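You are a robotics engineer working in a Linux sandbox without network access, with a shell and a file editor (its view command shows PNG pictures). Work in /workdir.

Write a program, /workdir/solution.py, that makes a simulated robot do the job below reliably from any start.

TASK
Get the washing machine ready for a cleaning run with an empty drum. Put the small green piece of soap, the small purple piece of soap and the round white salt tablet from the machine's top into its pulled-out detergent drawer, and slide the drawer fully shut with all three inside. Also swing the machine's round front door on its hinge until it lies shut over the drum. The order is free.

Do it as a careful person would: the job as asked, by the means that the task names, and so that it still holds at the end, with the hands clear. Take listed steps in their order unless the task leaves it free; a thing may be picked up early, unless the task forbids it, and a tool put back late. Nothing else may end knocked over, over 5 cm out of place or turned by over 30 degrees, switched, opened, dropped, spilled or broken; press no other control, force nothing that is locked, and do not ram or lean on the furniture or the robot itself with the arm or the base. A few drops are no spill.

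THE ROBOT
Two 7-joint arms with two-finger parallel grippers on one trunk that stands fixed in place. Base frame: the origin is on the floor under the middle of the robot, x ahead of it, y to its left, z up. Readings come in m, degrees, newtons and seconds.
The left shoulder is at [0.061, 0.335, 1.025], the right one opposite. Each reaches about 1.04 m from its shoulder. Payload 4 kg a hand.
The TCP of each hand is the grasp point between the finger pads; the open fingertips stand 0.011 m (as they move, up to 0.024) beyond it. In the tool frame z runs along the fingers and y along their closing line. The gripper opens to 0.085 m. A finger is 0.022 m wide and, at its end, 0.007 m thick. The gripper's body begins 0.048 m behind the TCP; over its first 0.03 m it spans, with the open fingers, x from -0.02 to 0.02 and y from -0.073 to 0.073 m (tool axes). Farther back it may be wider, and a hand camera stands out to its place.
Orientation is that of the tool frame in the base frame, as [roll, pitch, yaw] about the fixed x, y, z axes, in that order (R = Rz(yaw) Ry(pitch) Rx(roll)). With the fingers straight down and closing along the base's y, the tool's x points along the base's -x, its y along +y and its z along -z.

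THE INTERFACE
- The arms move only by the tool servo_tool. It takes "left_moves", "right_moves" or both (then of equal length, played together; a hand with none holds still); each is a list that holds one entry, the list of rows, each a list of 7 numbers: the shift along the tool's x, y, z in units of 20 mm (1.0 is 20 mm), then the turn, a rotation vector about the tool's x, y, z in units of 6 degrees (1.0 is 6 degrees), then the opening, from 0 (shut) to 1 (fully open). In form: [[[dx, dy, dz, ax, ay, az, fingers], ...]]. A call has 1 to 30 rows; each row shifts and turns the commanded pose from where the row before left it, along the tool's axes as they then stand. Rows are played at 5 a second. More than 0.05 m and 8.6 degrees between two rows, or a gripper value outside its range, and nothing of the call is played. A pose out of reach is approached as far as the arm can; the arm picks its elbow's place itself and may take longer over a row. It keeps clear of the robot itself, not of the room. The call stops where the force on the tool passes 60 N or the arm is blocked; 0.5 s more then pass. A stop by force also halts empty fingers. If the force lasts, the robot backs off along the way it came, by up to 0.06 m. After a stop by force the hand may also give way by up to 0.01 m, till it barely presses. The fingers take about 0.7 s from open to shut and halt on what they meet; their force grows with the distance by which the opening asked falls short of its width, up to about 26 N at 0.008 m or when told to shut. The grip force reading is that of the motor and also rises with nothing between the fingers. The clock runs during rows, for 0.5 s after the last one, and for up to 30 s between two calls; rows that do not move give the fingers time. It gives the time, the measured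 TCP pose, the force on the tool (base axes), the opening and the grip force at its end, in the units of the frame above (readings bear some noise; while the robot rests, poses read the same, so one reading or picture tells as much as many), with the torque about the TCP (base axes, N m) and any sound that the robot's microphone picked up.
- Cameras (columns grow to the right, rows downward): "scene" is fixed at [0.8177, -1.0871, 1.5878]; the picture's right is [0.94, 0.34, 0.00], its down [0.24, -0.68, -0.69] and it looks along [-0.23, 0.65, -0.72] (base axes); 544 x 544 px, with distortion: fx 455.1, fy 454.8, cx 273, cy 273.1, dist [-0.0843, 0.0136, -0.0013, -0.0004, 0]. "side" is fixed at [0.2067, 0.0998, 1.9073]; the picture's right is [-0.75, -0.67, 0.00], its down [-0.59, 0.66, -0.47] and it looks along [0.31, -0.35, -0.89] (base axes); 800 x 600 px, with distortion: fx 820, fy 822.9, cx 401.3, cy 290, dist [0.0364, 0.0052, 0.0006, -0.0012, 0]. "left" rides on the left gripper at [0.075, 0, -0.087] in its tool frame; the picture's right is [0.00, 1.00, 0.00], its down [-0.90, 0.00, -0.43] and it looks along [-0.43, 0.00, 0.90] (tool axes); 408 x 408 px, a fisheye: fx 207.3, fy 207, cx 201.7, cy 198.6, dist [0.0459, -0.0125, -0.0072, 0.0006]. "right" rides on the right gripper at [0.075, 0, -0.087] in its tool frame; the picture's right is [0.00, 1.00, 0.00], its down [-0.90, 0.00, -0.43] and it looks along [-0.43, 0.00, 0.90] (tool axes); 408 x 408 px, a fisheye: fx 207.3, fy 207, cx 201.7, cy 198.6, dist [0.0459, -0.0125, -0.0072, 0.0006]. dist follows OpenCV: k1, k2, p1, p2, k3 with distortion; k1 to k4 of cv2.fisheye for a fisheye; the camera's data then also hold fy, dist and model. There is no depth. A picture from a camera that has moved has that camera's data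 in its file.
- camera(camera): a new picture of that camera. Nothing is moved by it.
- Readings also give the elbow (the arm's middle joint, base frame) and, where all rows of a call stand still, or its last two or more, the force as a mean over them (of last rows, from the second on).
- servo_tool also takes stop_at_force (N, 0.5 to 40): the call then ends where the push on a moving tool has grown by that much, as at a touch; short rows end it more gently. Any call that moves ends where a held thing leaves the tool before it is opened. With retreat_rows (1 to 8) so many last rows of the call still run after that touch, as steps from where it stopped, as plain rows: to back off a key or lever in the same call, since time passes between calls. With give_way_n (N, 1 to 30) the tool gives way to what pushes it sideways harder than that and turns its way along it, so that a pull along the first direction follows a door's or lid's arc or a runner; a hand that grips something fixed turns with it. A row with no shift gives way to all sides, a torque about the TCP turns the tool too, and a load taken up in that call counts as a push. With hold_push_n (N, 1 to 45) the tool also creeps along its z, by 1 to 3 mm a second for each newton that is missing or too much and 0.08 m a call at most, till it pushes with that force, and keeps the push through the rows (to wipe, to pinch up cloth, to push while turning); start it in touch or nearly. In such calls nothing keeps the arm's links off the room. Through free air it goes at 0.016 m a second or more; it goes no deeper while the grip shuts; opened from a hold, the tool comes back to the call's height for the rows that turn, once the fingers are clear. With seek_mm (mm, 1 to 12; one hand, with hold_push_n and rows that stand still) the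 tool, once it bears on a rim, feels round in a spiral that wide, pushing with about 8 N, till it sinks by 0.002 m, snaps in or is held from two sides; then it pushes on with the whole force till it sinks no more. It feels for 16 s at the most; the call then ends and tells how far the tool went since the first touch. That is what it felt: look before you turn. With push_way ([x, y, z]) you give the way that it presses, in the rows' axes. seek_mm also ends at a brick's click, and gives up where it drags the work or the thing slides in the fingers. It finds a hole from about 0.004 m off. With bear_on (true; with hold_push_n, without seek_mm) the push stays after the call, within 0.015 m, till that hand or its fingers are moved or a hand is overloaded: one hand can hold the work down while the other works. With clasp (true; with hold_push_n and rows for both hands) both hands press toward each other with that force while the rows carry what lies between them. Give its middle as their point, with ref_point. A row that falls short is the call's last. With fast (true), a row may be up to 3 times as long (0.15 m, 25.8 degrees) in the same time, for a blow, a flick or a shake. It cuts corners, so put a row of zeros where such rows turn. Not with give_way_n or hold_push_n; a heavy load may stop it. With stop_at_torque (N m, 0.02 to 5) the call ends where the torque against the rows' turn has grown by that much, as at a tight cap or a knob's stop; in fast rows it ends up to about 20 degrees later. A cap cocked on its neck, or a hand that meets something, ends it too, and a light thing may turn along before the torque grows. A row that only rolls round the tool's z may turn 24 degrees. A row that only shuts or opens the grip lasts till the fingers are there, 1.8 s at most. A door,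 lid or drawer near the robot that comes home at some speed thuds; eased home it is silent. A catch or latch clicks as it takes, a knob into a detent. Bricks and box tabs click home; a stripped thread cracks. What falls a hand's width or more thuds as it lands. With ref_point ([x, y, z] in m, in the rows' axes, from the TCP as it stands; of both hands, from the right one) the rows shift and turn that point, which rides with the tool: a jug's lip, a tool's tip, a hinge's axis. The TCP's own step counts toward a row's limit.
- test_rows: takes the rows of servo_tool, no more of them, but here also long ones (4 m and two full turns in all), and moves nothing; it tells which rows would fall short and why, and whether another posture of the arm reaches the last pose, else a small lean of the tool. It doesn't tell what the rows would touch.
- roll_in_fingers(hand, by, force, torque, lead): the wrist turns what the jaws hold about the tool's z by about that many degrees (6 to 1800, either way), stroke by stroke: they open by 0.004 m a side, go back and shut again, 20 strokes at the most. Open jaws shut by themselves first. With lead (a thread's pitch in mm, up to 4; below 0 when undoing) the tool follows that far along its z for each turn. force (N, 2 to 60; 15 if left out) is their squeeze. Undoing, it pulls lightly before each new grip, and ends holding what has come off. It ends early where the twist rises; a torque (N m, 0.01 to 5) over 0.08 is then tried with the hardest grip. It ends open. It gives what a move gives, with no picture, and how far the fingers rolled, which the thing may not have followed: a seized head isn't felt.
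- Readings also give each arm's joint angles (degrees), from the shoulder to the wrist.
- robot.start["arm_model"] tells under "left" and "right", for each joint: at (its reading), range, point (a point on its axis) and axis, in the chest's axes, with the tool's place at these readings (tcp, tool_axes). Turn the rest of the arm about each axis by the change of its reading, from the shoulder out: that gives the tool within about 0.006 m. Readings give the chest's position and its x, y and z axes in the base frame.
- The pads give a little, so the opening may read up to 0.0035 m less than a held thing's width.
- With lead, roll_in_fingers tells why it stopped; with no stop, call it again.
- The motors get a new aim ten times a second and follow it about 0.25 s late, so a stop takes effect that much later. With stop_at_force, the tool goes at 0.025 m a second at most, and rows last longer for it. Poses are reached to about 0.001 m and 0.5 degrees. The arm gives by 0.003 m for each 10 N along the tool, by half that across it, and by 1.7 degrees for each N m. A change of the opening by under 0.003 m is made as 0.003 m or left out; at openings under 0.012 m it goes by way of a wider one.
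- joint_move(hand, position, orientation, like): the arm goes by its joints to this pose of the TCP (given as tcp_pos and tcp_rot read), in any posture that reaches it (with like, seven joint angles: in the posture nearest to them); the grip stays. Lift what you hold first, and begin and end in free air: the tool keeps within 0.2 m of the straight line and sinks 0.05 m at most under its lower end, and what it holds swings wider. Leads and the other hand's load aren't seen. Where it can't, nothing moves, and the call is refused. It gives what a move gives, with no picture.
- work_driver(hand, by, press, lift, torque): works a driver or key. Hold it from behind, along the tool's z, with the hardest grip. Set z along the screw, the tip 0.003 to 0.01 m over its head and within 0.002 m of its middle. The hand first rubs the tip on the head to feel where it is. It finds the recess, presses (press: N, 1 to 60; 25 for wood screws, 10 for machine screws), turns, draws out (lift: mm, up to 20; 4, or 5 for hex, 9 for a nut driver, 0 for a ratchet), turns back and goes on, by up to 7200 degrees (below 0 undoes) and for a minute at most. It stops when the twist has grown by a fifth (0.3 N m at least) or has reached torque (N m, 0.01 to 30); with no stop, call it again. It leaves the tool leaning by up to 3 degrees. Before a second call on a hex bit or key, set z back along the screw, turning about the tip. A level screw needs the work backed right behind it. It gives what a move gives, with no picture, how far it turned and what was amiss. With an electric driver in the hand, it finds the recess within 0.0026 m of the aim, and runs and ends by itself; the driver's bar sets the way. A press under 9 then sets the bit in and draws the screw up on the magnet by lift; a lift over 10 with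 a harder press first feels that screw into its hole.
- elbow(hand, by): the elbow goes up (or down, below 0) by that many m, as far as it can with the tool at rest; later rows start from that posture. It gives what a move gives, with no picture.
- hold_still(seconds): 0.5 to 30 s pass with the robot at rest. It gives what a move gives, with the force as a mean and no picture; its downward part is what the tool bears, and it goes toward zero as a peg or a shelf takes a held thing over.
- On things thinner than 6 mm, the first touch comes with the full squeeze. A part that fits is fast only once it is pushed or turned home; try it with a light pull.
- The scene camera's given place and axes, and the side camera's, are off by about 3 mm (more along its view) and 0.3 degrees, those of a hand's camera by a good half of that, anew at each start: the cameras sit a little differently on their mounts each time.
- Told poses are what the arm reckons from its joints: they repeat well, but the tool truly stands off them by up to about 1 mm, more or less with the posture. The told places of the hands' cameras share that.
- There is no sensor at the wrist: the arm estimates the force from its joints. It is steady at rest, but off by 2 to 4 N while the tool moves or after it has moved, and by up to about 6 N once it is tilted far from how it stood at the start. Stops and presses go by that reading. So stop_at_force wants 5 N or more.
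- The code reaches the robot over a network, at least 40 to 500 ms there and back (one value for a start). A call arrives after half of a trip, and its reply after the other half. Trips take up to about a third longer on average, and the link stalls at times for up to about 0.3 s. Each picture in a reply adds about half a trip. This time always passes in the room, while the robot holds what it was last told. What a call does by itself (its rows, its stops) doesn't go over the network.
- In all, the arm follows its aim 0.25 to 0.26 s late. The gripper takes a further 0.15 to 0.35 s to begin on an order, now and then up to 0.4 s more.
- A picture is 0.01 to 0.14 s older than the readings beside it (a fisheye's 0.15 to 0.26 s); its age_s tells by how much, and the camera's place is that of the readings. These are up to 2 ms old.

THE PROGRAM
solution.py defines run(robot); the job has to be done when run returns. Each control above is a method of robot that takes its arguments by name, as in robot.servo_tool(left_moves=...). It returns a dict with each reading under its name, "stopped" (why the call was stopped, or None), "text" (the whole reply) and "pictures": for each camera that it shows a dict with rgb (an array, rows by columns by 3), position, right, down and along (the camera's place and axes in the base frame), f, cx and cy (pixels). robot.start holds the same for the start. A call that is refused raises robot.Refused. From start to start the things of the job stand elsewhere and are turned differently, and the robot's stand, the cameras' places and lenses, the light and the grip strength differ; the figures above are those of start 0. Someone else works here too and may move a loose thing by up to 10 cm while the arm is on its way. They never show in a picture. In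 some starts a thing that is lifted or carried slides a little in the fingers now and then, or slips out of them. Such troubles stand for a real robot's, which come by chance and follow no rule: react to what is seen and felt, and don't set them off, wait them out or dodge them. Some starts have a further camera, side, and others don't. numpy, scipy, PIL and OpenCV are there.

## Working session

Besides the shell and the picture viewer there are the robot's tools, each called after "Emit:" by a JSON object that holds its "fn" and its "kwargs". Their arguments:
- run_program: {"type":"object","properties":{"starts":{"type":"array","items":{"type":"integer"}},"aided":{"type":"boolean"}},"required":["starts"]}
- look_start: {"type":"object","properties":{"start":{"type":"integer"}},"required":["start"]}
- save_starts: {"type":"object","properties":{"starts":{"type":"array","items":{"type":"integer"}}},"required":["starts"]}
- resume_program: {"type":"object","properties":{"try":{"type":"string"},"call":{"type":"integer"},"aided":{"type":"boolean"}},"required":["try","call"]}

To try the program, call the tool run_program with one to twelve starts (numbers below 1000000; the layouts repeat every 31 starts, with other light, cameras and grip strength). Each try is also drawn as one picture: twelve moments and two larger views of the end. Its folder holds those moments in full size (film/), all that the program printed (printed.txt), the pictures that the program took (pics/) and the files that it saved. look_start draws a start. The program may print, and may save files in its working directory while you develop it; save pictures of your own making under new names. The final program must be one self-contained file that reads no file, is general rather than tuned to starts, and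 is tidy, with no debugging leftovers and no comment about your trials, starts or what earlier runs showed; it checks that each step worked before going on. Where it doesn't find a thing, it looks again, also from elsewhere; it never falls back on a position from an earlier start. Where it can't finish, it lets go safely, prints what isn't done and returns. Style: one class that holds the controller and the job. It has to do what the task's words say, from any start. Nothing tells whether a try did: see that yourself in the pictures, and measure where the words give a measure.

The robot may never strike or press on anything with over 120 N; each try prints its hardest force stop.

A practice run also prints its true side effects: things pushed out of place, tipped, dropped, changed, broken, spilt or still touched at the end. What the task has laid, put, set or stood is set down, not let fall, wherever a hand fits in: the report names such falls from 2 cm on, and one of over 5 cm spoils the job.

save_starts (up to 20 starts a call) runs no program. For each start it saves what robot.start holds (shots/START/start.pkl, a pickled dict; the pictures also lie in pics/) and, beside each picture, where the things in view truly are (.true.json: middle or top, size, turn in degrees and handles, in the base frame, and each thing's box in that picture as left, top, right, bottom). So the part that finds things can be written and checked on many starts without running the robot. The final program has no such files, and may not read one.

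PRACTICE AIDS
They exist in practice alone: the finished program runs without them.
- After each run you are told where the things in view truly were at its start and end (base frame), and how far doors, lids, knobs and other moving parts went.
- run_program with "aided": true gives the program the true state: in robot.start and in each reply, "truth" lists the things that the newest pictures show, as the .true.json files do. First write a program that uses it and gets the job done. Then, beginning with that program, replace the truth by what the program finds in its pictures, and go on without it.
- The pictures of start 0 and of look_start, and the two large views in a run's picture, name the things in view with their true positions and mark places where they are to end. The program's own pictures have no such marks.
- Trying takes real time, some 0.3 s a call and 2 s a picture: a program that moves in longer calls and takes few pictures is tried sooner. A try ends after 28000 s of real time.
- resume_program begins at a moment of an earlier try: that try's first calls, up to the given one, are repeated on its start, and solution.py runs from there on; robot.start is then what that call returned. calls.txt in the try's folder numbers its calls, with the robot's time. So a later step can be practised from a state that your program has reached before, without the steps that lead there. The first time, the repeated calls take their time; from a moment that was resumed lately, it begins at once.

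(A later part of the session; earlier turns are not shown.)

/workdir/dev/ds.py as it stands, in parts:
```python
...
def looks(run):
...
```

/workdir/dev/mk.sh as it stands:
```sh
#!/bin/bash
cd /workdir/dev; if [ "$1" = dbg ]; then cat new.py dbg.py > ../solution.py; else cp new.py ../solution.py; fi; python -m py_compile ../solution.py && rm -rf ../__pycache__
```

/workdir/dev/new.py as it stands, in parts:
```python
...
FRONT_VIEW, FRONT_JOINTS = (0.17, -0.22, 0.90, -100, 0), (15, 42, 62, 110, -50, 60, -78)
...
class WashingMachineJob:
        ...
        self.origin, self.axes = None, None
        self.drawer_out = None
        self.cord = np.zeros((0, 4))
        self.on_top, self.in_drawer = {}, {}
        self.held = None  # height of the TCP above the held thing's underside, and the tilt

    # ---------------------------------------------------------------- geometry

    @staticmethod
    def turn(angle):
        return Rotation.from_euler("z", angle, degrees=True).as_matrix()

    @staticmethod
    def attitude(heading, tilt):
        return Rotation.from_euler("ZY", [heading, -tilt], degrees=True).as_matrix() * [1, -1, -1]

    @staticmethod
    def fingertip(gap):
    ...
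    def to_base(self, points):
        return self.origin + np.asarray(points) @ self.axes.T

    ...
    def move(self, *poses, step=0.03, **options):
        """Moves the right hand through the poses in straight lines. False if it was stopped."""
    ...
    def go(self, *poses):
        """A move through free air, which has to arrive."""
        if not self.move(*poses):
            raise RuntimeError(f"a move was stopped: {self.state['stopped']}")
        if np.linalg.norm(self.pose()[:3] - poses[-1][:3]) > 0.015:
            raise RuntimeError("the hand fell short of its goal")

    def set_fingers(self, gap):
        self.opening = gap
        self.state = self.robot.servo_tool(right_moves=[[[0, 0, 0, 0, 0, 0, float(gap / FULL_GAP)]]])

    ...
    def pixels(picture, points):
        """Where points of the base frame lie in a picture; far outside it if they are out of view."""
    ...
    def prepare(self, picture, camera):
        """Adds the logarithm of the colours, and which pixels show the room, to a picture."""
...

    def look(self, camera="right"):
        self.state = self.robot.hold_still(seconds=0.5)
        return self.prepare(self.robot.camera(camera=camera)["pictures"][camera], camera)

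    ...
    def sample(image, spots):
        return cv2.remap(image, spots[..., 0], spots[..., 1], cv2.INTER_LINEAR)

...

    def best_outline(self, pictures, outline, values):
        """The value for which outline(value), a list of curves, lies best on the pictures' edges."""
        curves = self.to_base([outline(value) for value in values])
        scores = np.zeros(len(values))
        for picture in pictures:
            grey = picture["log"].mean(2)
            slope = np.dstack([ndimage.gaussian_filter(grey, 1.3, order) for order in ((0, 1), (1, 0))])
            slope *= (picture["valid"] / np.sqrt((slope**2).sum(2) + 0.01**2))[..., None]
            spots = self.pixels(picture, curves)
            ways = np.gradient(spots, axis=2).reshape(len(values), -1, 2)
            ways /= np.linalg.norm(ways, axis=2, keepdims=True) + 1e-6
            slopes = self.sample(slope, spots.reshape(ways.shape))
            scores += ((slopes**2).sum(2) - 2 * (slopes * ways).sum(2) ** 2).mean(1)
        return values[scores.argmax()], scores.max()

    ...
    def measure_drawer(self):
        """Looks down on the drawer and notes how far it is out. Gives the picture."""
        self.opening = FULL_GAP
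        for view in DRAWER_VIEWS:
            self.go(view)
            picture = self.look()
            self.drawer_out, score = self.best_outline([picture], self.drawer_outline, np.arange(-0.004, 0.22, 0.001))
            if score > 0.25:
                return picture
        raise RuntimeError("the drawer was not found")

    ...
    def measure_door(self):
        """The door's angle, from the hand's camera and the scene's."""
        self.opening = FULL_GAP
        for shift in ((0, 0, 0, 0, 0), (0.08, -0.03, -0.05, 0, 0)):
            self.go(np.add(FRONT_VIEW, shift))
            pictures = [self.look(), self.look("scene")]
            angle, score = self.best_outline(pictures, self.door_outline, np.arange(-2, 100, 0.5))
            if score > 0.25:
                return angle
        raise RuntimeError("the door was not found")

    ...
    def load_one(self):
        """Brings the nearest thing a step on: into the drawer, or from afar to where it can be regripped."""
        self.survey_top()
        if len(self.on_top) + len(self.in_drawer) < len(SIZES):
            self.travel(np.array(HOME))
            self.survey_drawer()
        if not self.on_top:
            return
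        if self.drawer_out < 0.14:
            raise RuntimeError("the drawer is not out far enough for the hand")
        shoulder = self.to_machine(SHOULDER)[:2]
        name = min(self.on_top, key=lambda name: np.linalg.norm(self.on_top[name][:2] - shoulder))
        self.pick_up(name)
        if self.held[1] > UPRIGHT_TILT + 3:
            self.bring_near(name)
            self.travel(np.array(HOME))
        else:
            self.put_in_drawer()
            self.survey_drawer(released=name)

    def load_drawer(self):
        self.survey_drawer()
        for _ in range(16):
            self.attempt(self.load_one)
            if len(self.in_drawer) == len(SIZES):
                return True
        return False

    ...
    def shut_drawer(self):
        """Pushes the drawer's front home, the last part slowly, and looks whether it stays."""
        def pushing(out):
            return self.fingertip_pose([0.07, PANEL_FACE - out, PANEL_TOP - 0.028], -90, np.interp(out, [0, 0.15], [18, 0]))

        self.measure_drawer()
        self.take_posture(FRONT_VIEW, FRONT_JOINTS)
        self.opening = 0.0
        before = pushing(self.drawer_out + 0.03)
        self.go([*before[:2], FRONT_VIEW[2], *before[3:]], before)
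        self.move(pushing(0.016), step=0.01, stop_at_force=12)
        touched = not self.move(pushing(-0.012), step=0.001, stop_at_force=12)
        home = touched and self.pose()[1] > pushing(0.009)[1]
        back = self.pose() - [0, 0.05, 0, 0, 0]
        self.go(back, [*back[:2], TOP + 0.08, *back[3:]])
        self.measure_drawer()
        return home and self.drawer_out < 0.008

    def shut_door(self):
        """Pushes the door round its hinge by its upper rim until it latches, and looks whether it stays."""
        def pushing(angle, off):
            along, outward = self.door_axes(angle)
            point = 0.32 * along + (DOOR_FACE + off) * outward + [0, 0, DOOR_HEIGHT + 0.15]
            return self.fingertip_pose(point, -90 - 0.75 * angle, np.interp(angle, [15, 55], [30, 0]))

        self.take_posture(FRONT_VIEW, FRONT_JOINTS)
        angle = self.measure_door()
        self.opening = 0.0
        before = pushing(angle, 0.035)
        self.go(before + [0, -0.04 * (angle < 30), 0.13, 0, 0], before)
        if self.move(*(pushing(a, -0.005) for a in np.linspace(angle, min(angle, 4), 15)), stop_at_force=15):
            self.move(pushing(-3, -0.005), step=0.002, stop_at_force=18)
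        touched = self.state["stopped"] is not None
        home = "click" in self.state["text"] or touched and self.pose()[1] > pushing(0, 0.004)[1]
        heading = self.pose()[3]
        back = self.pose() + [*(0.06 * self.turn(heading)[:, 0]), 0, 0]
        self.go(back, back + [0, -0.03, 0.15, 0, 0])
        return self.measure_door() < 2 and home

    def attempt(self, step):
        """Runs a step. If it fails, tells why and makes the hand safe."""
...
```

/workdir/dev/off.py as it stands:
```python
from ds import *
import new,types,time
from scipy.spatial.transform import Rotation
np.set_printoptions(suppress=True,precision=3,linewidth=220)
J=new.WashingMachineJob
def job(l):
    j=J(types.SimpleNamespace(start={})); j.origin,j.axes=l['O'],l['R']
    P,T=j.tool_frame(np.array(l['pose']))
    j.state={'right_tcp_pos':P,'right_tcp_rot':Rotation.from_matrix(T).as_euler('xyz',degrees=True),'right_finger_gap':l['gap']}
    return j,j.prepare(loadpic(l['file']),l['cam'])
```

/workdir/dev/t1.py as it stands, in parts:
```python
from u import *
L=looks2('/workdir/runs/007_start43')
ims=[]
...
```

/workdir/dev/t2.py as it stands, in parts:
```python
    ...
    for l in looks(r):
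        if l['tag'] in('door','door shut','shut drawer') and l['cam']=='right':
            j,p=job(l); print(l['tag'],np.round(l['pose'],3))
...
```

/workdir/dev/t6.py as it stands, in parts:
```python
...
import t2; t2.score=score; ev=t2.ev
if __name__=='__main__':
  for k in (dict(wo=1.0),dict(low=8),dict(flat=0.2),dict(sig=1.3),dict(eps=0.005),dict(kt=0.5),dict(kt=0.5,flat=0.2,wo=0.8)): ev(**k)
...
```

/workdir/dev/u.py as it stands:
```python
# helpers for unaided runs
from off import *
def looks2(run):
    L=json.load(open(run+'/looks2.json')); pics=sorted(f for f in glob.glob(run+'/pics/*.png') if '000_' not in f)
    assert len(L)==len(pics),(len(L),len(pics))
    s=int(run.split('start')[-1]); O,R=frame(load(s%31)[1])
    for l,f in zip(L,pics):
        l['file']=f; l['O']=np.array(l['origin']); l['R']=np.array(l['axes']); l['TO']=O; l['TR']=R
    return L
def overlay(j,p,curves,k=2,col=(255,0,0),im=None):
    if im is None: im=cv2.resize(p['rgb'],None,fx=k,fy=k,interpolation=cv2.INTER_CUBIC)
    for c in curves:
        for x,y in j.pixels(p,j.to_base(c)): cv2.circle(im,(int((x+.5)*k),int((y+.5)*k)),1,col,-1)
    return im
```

View /workdir/dev/m.png

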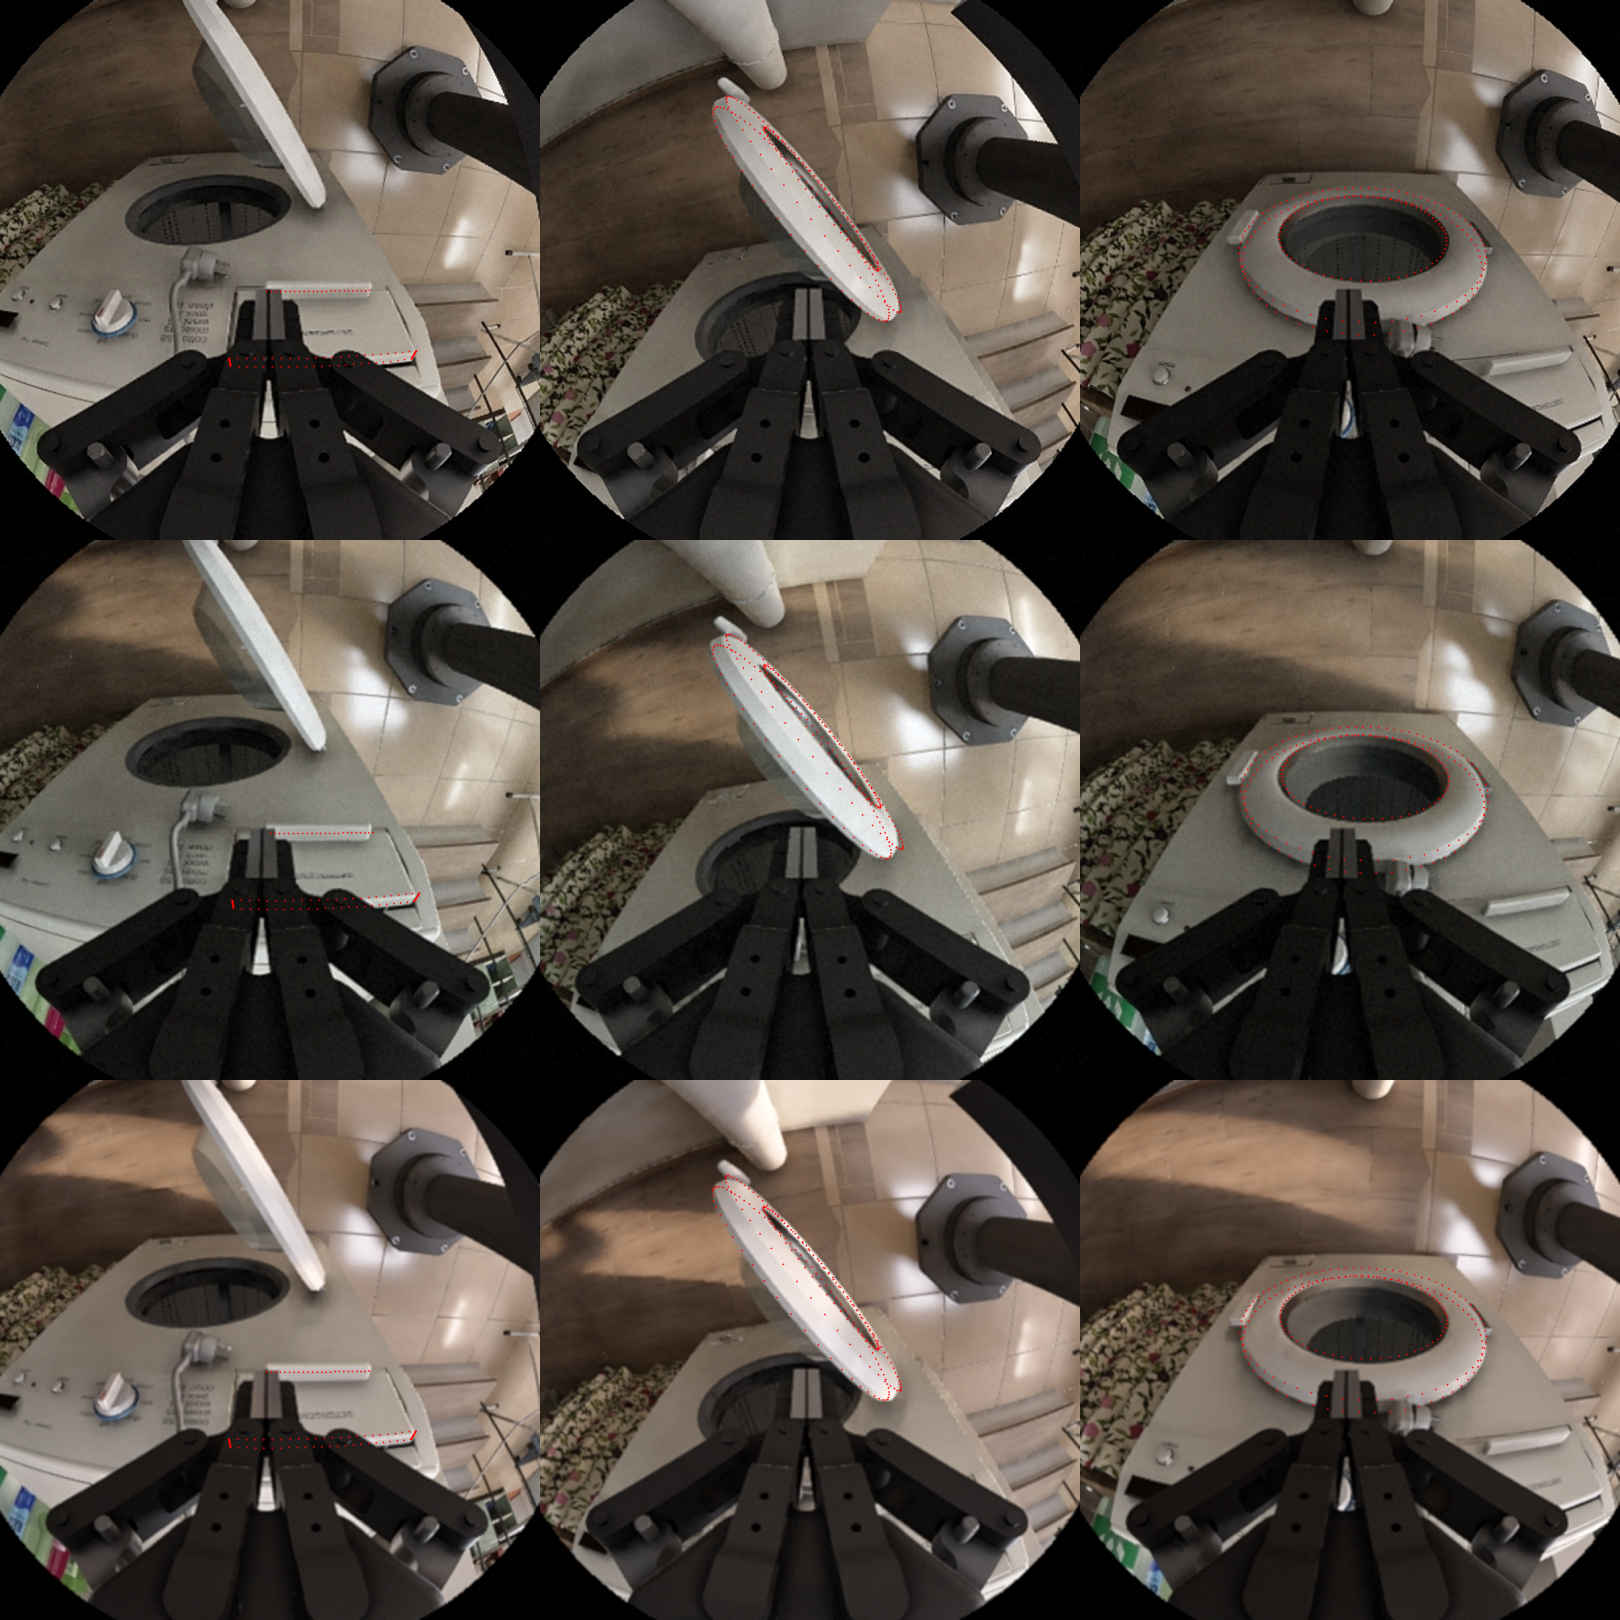

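```bash
cd /workdir/dev; cat > t3.py <<'E'
from u import *
from scipy import ndimage
def scores(j,picture,outline,values,soft=0.01):
    spots=j.pixels(picture,j.to_base([outline(v) for v in values]))
    grey = picture["log"].mean(2)
    slope0 = np.dstack([ndimage.gaussian_filter(grey, 1.3, order) for order in ((0, 1), (1, 0))])
    slope=slope0*(picture["valid"] / np.sqrt((slope0**2).sum(2) + soft**2))[..., None]
    ways = np.gradient(spots, axis=2).reshape(len(values), -1, 2)
    ways /= np.linalg.norm(ways, axis=2, keepdims=True) + 1e-6
    slopes = j.sample(slope, spots.reshape(ways.shape))
    a=((slopes**2).sum(2) - 2 * (slopes * ways).sum(2) ** 2).mean(1)
    b=[]
    for s in spots:
        h=cv2.convexHull(s.reshape(-1,2))[:,0]; h=np.vstack([h,h[:1]])
        d=np.r_[0,np.linalg.norm(np.diff(h,axis=0),axis=1).cumsum()]; t=np.linspace(0,d[-1],101)
        h=np.stack([np.interp(t,d,h[:,k]) for k in(0,1)],1).astype(np.float32)
        w=np.diff(h,axis=0); w/=np.linalg.norm(w,axis=1,keepdims=True)+1e-6
        g=j.sample(slope,((h[1:]+h[:-1])/2)[None])[0]
        n=w[:,0]*g[:,1]-w[:,1]*g[:,0]
        b.append((n*abs(n)).mean())
    return a,np.array(b)
def rep(v,s,sep):
    i=s.argmax(); o=abs(v-v[i])>sep; k=np.where(o,s,-9).argmax()
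    return '%.3f %.2f (%.3f %.2f)'%(v[i],s[i],v[k],s[k])
if __name__=='__main__':
  L=looks2('/workdir/runs/007_start43'); todo=[(L[i],'d') for i in(1,5,9)]+[(L[i],'D') for i in (24,26,28)]
  for r in RUNS:
    l=looks(r); todo+=[([x for x in l if x['tag']=='drawer'][-1],'d')]+[(x,'D') for x in l if x['tag'] in('door','door shut') and x['cam']=='right']
  for kind in 'dD':
   for l,k in todo:
    if k!=kind: continue
    j,p=job(l); v=np.arange(-0.004,0.22,0.001) if k=='d' else np.arange(-2,100,.5); sep=0.008 if k=='d' else 3
    o=[]
    for soft in(0.01,0.04):
        a,b=scores(j,p,j.drawer_outline if k=='d' else j.door_outline,v,soft)
        o+=[rep(v,a,sep),rep(v,a+b,sep)]
    print(k,' | '.join(o))
E
python t3.py
```

```text
d 0.153 0.46 (0.136 0.42) | 0.153 1.32 (0.125 0.35) | 0.130 0.26 (0.151 0.26) | 0.152 0.89 (0.125 0.38)
d 0.153 0.46 (0.136 0.43) | 0.153 1.32 (0.125 0.36) | 0.130 0.29 (0.151 0.26) | 0.152 0.89 (0.125 0.41)
d 0.135 0.41 (0.153 0.38) | 0.153 1.26 (0.126 0.44) | 0.131 0.26 (-0.004 0.24) | 0.152 0.85 (0.125 0.42)
d 0.154 0.72 (0.142 0.48) | 0.154 1.44 (0.143 1.03) | 0.154 0.62 (0.146 0.28) | 0.154 1.22 (0.144 0.66)
d 0.150 0.73 (0.141 0.46) | 0.150 1.42 (0.141 1.11) | 0.150 0.64 (0.141 0.39) | 0.150 1.26 (0.141 0.87)
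d 0.150 0.64 (0.138 0.37) | 0.150 1.32 (0.141 0.94) | 0.150 0.49 (-0.002 0.30) | 0.151 1.04 (0.141 0.61)
d 0.147 0.80 (0.135 0.51) | 0.147 1.52 (0.138 1.19) | 0.147 0.70 (0.138 0.35) | 0.148 1.33 (0.138 0.86)
d 0.151 0.79 (0.126 0.51) | 0.151 1.64 (0.141 1.06) | 0.152 0.68 (0.125 0.40) | 0.152 1.43 (0.142 0.70)
d 0.149 0.80 (0.137 0.61) | 0.149 1.66 (0.139 1.22) | 0.149 0.69 (0.139 0.41) | 0.149 1.44 (0.139 0.89)
d 0.151 0.83 (0.140 0.50) | 0.151 1.62 (0.142 1.18) | 0.151 0.73 (0.142 0.34) | 0.151 1.42 (0.142 0.91)
d 0.150 0.74 (0.142 0.48) | 0.150 1.44 (0.138 1.09) | 0.150 0.63 (0.142 0.34) | 0.150 1.24 (0.139 0.81)
d 0.150 0.77 (0.139 0.43) | 0.149 1.54 (0.140 1.07) | 0.150 0.62 (-0.004 0.25) | 0.150 1.27 (0.140 0.66)
d 0.152 0.63 (0.139 0.36) | 0.152 1.31 (0.140 0.87) | 0.152 0.50 (-0.003 0.22) | 0.152 1.05 (0.142 0.52)
d 0.151 0.80 (0.139 0.45) | 0.150 1.57 (0.141 1.02) | 0.151 0.73 (0.143 0.32) | 0.151 1.41 (0.141 0.75)
d 0.151 0.67 (0.127 0.43) | 0.152 1.37 (0.143 0.99) | 0.152 0.57 (0.143 0.31) | 0.152 1.19 (0.143 0.69)
d 0.149 0.78 (0.138 0.52) | 0.149 1.52 (0.139 1.16) | 0.149 0.68 (0.139 0.31) | 0.149 1.29 (0.139 0.80)
D 61.000 0.49 (52.500 0.32) | 60.500 1.27 (55.500 0.28) | 61.000 0.42 (53.000 0.22) | 60.500 1.12 (55.500 0.20)
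D 59.500 0.60 (56.000 0.25) | 59.000 1.39 (55.500 0.38) | 59.000 0.51 (62.500 0.18) | 59.000 1.19 (54.500 0.22)
D 0.500 0.52 (4.000 0.28) | 0.500 0.93 (5.500 0.55) | 0.500 0.40 (4.000 0.16) | 0.500 0.67 (8.500 0.30)
D 60.000 0.60 (63.500 0.39) | 61.000 1.29 (64.500 0.55) | 60.000 0.51 (63.500 0.33) | 61.000 1.03 (65.000 0.45)
D 0.500 0.67 (4.500 0.47) | 1.000 1.26 (4.500 0.96) | 0.000 0.51 (4.000 0.29) | 0.500 0.91 (4.500 0.58)
D 59.000 0.53 (62.500 0.50) | 60.500 1.38 (56.500 0.64) | 59.000 0.44 (62.500 0.40) | 60.500 1.17 (56.500 0.50)
D 0.000 0.67 (4.000 0.43) | 0.000 1.14 (4.000 0.81) | -0.500 0.52 (3.000 0.30) | -0.500 0.87 (3.000 0.57)
D 59.500 0.54 (63.000 0.49) | 61.000 1.34 (64.500 0.62) | 61.000 0.43 (57.000 0.36) | 61.000 1.13 (56.500 0.46)
D -2.000 0.65 (1.500 0.43) | -0.500 1.15 (3.000 0.77) | -2.000 0.47 (1.500 0.25) | -0.500 0.80 (3.000 0.40)
D 60.500 0.57 (57.000 0.41) | 60.500 1.47 (64.000 0.63) | 60.500 0.47 (57.000 0.36) | 61.000 1.22 (57.000 0.50)
D 59.000 0.46 (55.500 0.28) | 59.000 0.70 (7.500 0.41) | 59.000 0.35 (55.500 0.23) | 59.000 0.57 (7.500 0.33)
D 59.500 0.57 (63.000 0.49) | 61.000 1.32 (57.500 0.58) | 59.500 0.46 (63.000 0.40) | 61.000 1.05 (65.000 0.46)
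D 0.500 0.67 (4.000 0.45) | 1.500 1.19 (5.000 0.86) | 0.500 0.51 (4.000 0.29) | 0.500 0.85 (4.000 0.57)
D 62.000 0.54 (57.000 0.43) | 60.500 1.43 (57.000 0.61) | 60.500 0.46 (57.000 0.36) | 60.500 1.23 (57.000 0.51)
D -1.000 0.69 (2.500 0.48) | -0.500 1.22 (3.000 0.88) | -1.000 0.52 (2.500 0.29) | -0.500 0.87 (3.000 0.53)
D 59.500 0.55 (63.000 0.45) | 60.500 1.46 (56.000 0.64) | 59.500 0.45 (63.000 0.36) | 60.500 1.17 (57.000 0.50)
D -0.500 0.64 (3.000 0.41) | 0.000 1.15 (3.500 0.86) | -0.500 0.48 (3.000 0.23) | -0.500 0.83 (3.000 0.51)
D 60.000 0.61 (63.500 0.38) | 61.000 1.17 (64.500 0.51) | 60.000 0.52 (63.500 0.32) | 61.000 0.96 (64.500 0.43)
D 60.500 0.40 (56.000 0.33) | 62.500 0.40 (56.000 0.28) | 60.500 0.34 (56.000 0.27) | 62.500 0.32 (55.500 0.25)
D 59.000 0.55 (63.000 0.47) | 61.000 1.36 (56.000 0.51) | 59.000 0.43 (63.000 0.36) | 60.500 1.12 (64.000 0.45)
D -1.000 0.60 (9.500 0.38) | -1.500 0.86 (4.500 0.34) | -1.500 0.38 (9.500 0.19) | -1.500 0.50 (5.500 0.22)
D 60.500 0.54 (64.000 0.40) | 61.000 1.39 (64.500 0.55) | 61.000 0.44 (57.000 0.33) | 61.000 1.13 (57.000 0.45)
D -1.000 0.69 (2.500 0.35) | -1.000 1.26 (2.500 0.70) | -1.500 0.49 (2.000 0.22) | -1.000 0.84 (2.500 0.38)
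D 60.000 0.69 (63.500 0.42) | 61.500 1.20 (65.000 0.54) | 60.000 0.58 (63.500 0.35) | 61.500 0.98 (65.000 0.45)
D 60.000 0.62 (64.000 0.47) | 60.500 1.42 (64.000 0.97) | 60.500 0.52 (64.000 0.38) | 60.500 1.25 (64.000 0.76)
D 59.500 0.55 (63.000 0.47) | 60.000 1.47 (63.500 0.64) | 60.500 0.46 (64.500 0.31) | 60.500 1.18 (57.000 0.44)
D -0.500 0.69 (3.000 0.43) | 0.000 1.13 (3.500 0.74) | -0.500 0.52 (3.000 0.28) | 0.000 0.82 (3.500 0.47)
D 59.500 0.58 (63.000 0.47) | 61.000 1.31 (64.500 0.57) | 59.500 0.47 (63.000 0.37) | 61.000 1.04 (64.500 0.46)
D -1.000 0.70 (2.500 0.44) | 0.000 1.29 (3.500 0.87) | -1.000 0.53 (2.500 0.27) | 0.000 0.89 (3.500 0.50)
```

```bash
cd /workdir/dev; python - <<'E'
s=open('new.py').read()
a=s.index('    def best_outline(self'); b=s.index('    @staticmethod\n    def drawer_outline')
s=s[:a]+'''    def best_outline(self, picture, outline, values):
        """The value for which outline(value), the edges of a pale part, fits a picture best; and how well."""
        grey = picture["log"].mean(2)
        slope = np.dstack([ndimage.gaussian_filter(grey, 1.3, order) for order in ((0, 1), (1, 0))])
        slope *= (picture["valid"] / np.sqrt((slope**2).sum(2) + 0.01**2))[..., None]
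        scores = []
        for value in values:
            edges = self.pixels(picture, self.to_base(outline(value)))
            ways, slopes = np.gradient(edges, axis=1), self.sample(slope, edges)
            along = (slopes * ways).sum(2) / (np.linalg.norm(ways, axis=2) + 1e-6)
            alignment = ((slopes**2).sum(2) - 2 * along**2).mean()
            hull = cv2.convexHull(edges.reshape(-1, 2))[:, 0]
            sides = np.roll(hull, -1, 0) - hull
            slopes = self.sample(slope, np.linspace(hull, hull + sides, 8, endpoint=False, dtype=np.float32)).mean(0)
            paler_inside = (sides[:, 0] * slopes[:, 1] - sides[:, 1] * slopes[:, 0]).sum()
            scores.append(alignment + paler_inside / (np.linalg.norm(sides, axis=1).sum() + 1e-6))
        return values[np.argmax(scores)], max(scores)

'''+s[b:]
s=s.replace('''self.best_outline([picture], self.drawer_outline, np.arange(-0.004, 0.22, 0.001))
            if score > 0.25:''','''self.best_outline(picture, self.drawer_outline, np.arange(-0.004, 0.22, 0.001))
            if score > 0.3:''')
s=s.replace('''        """The door's angle, from the hand's camera and the scene's."""''','''        """Looks down on the door and gives its angle."""''')
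s=s.replace('''            pictures = [self.look(), self.look("scene")]
            angle, score = self.best_outline(pictures, self.door_outline, np.arange(-2, 100, 0.5))
            if score > 0.25:''','''            angle, score = self.best_outline(self.look(), self.door_outline, np.arange(-2, 100, 0.5))
            if score > 0.6:''')
s=s.replace('''    def look(self, camera="right"):
        self.state = self.robot.hold_still(seconds=0.5)
        return self.prepare(self.robot.camera(camera=camera)["pictures"][camera], camera)''','''    def look(self):
        self.state = self.robot.hold_still(seconds=0.5)
        return self.prepare(self.robot.camera(camera="right")["pictures"]["right"], "right")''')
s=s.replace('''    def set_fingers(self, gap):''','''    def ease_down(self, pose):
        """A slow move to a pose beside something, which gives up at the first touch."""
        if not self.move(pose, step=0.005, stop_at_force=8):
            raise RuntimeError("the hand touched something on its way down")

    def set_fingers(self, gap):''')
s=s.replace('''        self.go([*before[:2], FRONT_VIEW[2], *before[3:]], before)
''','''        self.go([*before[:2], FRONT_VIEW[2], *before[3:]], before + [0, 0, 0.04, 0, 0])
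        self.ease_down(before)
''')
s=s.replace('''        self.go(before + [0, -0.04 * (angle < 30), 0.13, 0, 0], before)
''','''        self.go(before + [0, -0.04 * (angle < 30), 0.13, 0, 0], before + [0, 0, 0.085, 0, 0])
        self.ease_down(before)
''')
s=s.replace('''        if self.drawer_out < 0.14:
            raise RuntimeError("the drawer is not out far enough for the hand")
''','')
s=s.replace('''        for _ in range(16):
            self.attempt(self.load_one)
''','''        for _ in range(16):
            if self.drawer_out < 0.135:
                raise RuntimeError("the drawer is not out far enough for the hand")
            self.attempt(self.load_one)
''')
open('new.py','w').write(s)
E
cat > t4.py <<'E'
from u import *
L=looks2('/workdir/runs/007_start43')
for i in(1,5,9):
    j,p=job(L[i]); print(j.best_outline(p,j.drawer_outline,np.arange(-0.004,0.22,0.001)))
for i in(24,26,28):
    j,p=job(L[i]); t=time.time();print(j.best_outline(p,j.door_outline,np.arange(-2,100,0.5)),time.time()-t)
E
python t4.py; ./mk.sh dbg
```

```text
(np.float64(0.153), np.float32(1.3635503))
(np.float64(0.153), np.float32(1.3665203))
(np.float64(0.153), np.float32(1.2896478))
(np.float64(61.0), np.float32(1.2862477)) 0.047636985778808594
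(np.float64(59.0), np.float32(1.3979363)) 0.04738330841064453
(np.float64(0.5), np.float32(0.9633426)) 0.047887563705444336
```

Emit:
{"fn": "run_program", "kwargs": {"starts": [44,62,45,58]}}

```text
start 44: the program ran to its end; ended at 231 s after 128 calls; force stops 0; side effects: none; picture: runs/008_start44/film.png
truly, at the start (base frame, m): salt tablet middle [0.814, -0.269, 0.858], turned -37.0 degrees; detergent drawer top [0.519, -0.269, 0.72], turned -45.0 degrees; soap end middle [0.882, -0.226, 0.857], turned 60.0 degrees; soap end middle [0.915, 0.027, 0.857], turned 88.0 degrees; detergent drawer middle [0.506, -0.282, 0.748], slid to 0.15 (shut 0.0, open 0.16); washing machine door middle [0.483, -0.422, 0.44], turned to 60.0 degrees (shut 0.0, open 150.0)
truly, at the end (base frame, m): salt tablet middle [0.647, -0.198, 0.728], turned -90.0 degrees; soap end middle [0.579, -0.127, 0.727], turned 134.0 degrees; soap end middle [0.614, -0.161, 0.727], turned 44.0 degrees; detergent drawer middle [0.612, -0.175, 0.748], slid to -0.0 (shut 0.0, open 0.16); washing machine door middle [0.696, -0.35, 0.44], turned to -0.0 degrees (shut 0.0, open 150.0); washing machine programme dial middle [0.717, -0.396, 0.765], turned to -0.0 degrees (shut 0.0, open 315.0); washing machine plug middle [0.65, -0.338, 0.685], turned -149.0 degrees; washing machine temperature button middle [0.792, -0.462, 0.752], slid to -0.0 (shut 0.0, open 0.003); washing machine start button middle [0.858, -0.528, 0.742], slid to -0.0 (shut 0.0, open 0.003)
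truly, parts that move: detergent drawer slides from 0 (shut) to 160 (open) mm: 150 at the start, -0 to 150 on the way, -0 at the end; washing machine door turns from 0 (shut) to 150 (open) degrees: 60 at the start, -0 to 60 on the way, -0 at the end; washing machine programme dial turns from 0 (shut) to 315 (open) degrees: -0 at the start, -0 to -0 on the way, -0 at the end; washing machine temperature button slides from 0 (shut) to 3 (open) mm: -0 at the start, -0 to -0 on the way, -0 at the end; washing machine start button slides from 0 (shut) to 3 (open) mm: -0 at the start, -0 to -0 on the way, -0 at the end; washer tap turns from 0 (shut) to 170 (open) degrees: -0 at the start, -0 to -0 on the way, -0 at the end; washing machine drum turns from 0 (shut) to 360 (open) degrees: 0 at the start, 0 to 0 on the way, 0 at the end
Done.

start 62: the program ran to its end; ended at 275 s after 159 calls; force stops 0; side effects: none; picture: runs/008_start62/film.png
truly, at the start (base frame, m): salt tablet middle [0.718, -0.1, 0.858], turned -121.0 degrees; detergent drawer top [0.519, -0.339, 0.72], turned -45.0 degrees; soap end middle [0.841, -0.11, 0.857], turned -52.0 degrees; soap end middle [0.928, -0.277, 0.857], turned -54.0 degrees; detergent drawer middle [0.506, -0.352, 0.748], slid to 0.15 (shut 0.0, open 0.16); washing machine door middle [0.483, -0.493, 0.44], turned to 60.0 degrees (shut 0.0, open 150.0); iron plug middle [0.581, 0.197, 0.948], turned -135.0 degrees
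truly, at the end (base frame, m): salt tablet middle [0.654, -0.279, 0.728], turned 172.0 degrees; soap end middle [0.583, -0.209, 0.727], turned -45.0 degrees; soap end middle [0.619, -0.245, 0.727], turned 135.0 degrees; detergent drawer middle [0.612, -0.246, 0.748], slid to -0.0 (shut 0.0, open 0.16); washing machine door middle [0.696, -0.421, 0.44], turned to -0.0 degrees (shut 0.0, open 150.0); washing machine programme dial middle [0.717, -0.467, 0.765], turned to -0.0 degrees (shut 0.0, open 315.0); washing machine plug middle [0.649, -0.408, 0.684], turned -149.0 degrees; washing machine temperature button middle [0.792, -0.533, 0.752], slid to -0.0 (shut 0.0, open 0.003); iron plug middle [0.581, 0.197, 0.948], turned -135.0 degrees; washing machine start button middle [0.858, -0.598, 0.742], slid to -0.0 (shut 0.0, open 0.003)
truly, parts that move: detergent drawer slides from 0 (shut) to 160 (open) mm: 150 at the start, -0 to 152.7 on the way, -0 at the end; washing machine door turns from 0 (shut) to 150 (open) degrees: 60 at the start, -0 to 60 on the way, -0 at the end; washing machine programme dial turns from 0 (shut) to 315 (open) degrees: -0 at the start, -0 to -0 on the way, -0 at the end; washing machine temperature button slides from 0 (shut) to 3 (open) mm: -0 at the start, -0 to -0 on the way, -0 at the end; washer tap turns from 0 (shut) to 170 (open) degrees: -0 at the start, -0 to -0 on the way, -0 at the end; washing machine start button slides from 0 (shut) to 3 (open) mm: -0 at the start, -0 to -0 on the way, -0 at the end; washing machine drum turns from 0 (shut) to 360 (open) degrees: 0 at the start, 0 to 0 on the way, 0 at the end
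load_one: the thing slipped out of the fingers
load_one: the thing slipped out of the fingers
Done.

start 45: the program ran to its end; ended at 221 s after 114 calls; force stops 0; side effects: none; picture: runs/008_start45/film.png
truly, at the start (base frame, m): salt tablet middle [0.795, -0.342, 0.858], turned 82.0 degrees; detergent drawer top [0.519, -0.339, 0.72], turned -45.0 degrees; soap end middle [0.778, -0.093, 0.857], turned -68.0 degrees; soap end middle [0.861, -0.473, 0.857], turned -68.0 degrees; detergent drawer middle [0.506, -0.352, 0.748], slid to 0.15 (shut 0.0, open 0.16); washing machine door middle [0.483, -0.493, 0.44], turned to 60.0 degrees (shut 0.0, open 150.0); iron plug middle [0.581, 0.197, 0.948], turned -135.0 degrees; washing machine programme dial middle [0.717, -0.467, 0.765], turned to -0.0 degrees (shut 0.0, open 315.0)
truly, at the end (base frame, m): salt tablet middle [0.656, -0.278, 0.728], turned 67.0 degrees; soap end middle [0.588, -0.211, 0.727], turned -135.0 degrees; soap end middle [0.623, -0.244, 0.727], turned -135.0 degrees; detergent drawer middle [0.612, -0.246, 0.748], slid to -0.0 (shut 0.0, open 0.16); washing machine door middle [0.696, -0.421, 0.44], turned to -0.0 degrees (shut 0.0, open 150.0); washing machine programme dial middle [0.717, -0.467, 0.765], turned to -0.0 degrees (shut 0.0, open 315.0); washing machine plug middle [0.65, -0.409, 0.685], turned -149.0 degrees; washing machine temperature button middle [0.792, -0.533, 0.752], slid to -0.0 (shut 0.0, open 0.003); iron plug middle [0.581, 0.197, 0.948], turned -135.0 degrees; washing machine start button middle [0.859, -0.598, 0.742], slid to -0.0 (shut 0.0, open 0.003)
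truly, parts that move: detergent drawer slides from 0 (shut) to 160 (open) mm: 150 at the start, -0 to 155.8 on the way, -0 at the end; washing machine door turns from 0 (shut) to 150 (open) degrees: 60 at the start, -0 to 60 on the way, -0 at the end; washing machine programme dial turns from 0 (shut) to 315 (open) degrees: -0 at the start, -0 to -0 on the way, -0 at the end; washing machine temperature button slides from 0 (shut) to 3 (open) mm: -0 at the start, -0 to -0 on the way, -0 at the end; washing machine start button slides from 0 (shut) to 3 (open) mm: -0 at the start, -0 to -0 on the way, -0 at the end; washer tap turns from 0 (shut) to 170 (open) degrees: -0 at the start, -0 to -0 on the way, -0 at the end; washing machine drum turns from 0 (shut) to 360 (open) degrees: 0 at the start, 0 to 0 on the way, 0 at the end
Done.

start 58: the program ran to its end; ended at 311 s after 180 calls; force stops 0; side effects: none; picture: runs/008_start58/film.png
truly, at the start (base frame, m): salt tablet middle [0.846, 0.094, 0.858], turned 119.0 degrees; detergent drawer top [0.554, -0.233, 0.72], turned -45.0 degrees; soap end middle [0.659, -0.134, 0.857], turned -11.0 degrees; soap end middle [0.762, 0.018, 0.857], turned 60.0 degrees; detergent drawer middle [0.542, -0.246, 0.748], slid to 0.15 (shut 0.0, open 0.16); washing machine door middle [0.518, -0.387, 0.44], turned to 60.0 degrees (shut 0.0, open 150.0); iron plug middle [0.616, 0.303, 0.948], turned -135.0 degrees; washing machine programme dial middle [0.752, -0.361, 0.765], turned to -0.0 degrees (shut 0.0, open 315.0)
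truly, at the end (base frame, m): salt tablet middle [0.653, -0.136, 0.728], turned 36.0 degrees; soap end middle [0.686, -0.17, 0.727], turned -45.0 degrees; soap end middle [0.62, -0.102, 0.727], turned -45.0 degrees; detergent drawer middle [0.648, -0.14, 0.748], slid to -0.0 (shut 0.0, open 0.16); washing machine door middle [0.731, -0.314, 0.44], turned to -0.0 degrees (shut 0.0, open 150.0); washing machine programme dial middle [0.752, -0.361, 0.765], turned to -0.0 degrees (shut 0.0, open 315.0); washing machine plug middle [0.685, -0.303, 0.685], turned -149.0 degrees; washing machine temperature button middle [0.827, -0.427, 0.752], slid to -0.0 (shut 0.0, open 0.003); iron plug middle [0.616, 0.303, 0.948], turned -135.0 degrees; washing machine start button middle [0.894, -0.492, 0.742], slid to -0.0 (shut 0.0, open 0.003)
truly, parts that move: detergent drawer slides from 0 (shut) to 160 (open) mm: 150 at the start, -0 to 150.9 on the way, -0 at the end; washing machine door turns from 0 (shut) to 150 (open) degrees: 60 at the start, -0 to 60 on the way, -0 at the end; washing machine programme dial turns from 0 (shut) to 315 (open) degrees: -0 at the start, -0 to -0 on the way, -0 at the end; washing machine temperature button slides from 0 (shut) to 3 (open) mm: -0 at the start, -0 to -0 on the way, -0 at the end; washing machine start button slides from 0 (shut) to 3 (open) mm: -0 at the start, -0 to -0 on the way, -0 at the end; washer tap turns from 0 (shut) to 170 (open) degrees: -0 at the start, -0 to -0 on the way, -0 at the end; washing machine drum turns from 0 (shut) to 360 (open) degrees: 0 at the start, 0 to 0 on the way, 0 at the end
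load_one: the thing slipped out of the fingers
load_one: the thing slipped out of the fingers
load_one: the salt tablet is not where it was seen
load_one: the salt tablet is not where it was seen
Done.
```

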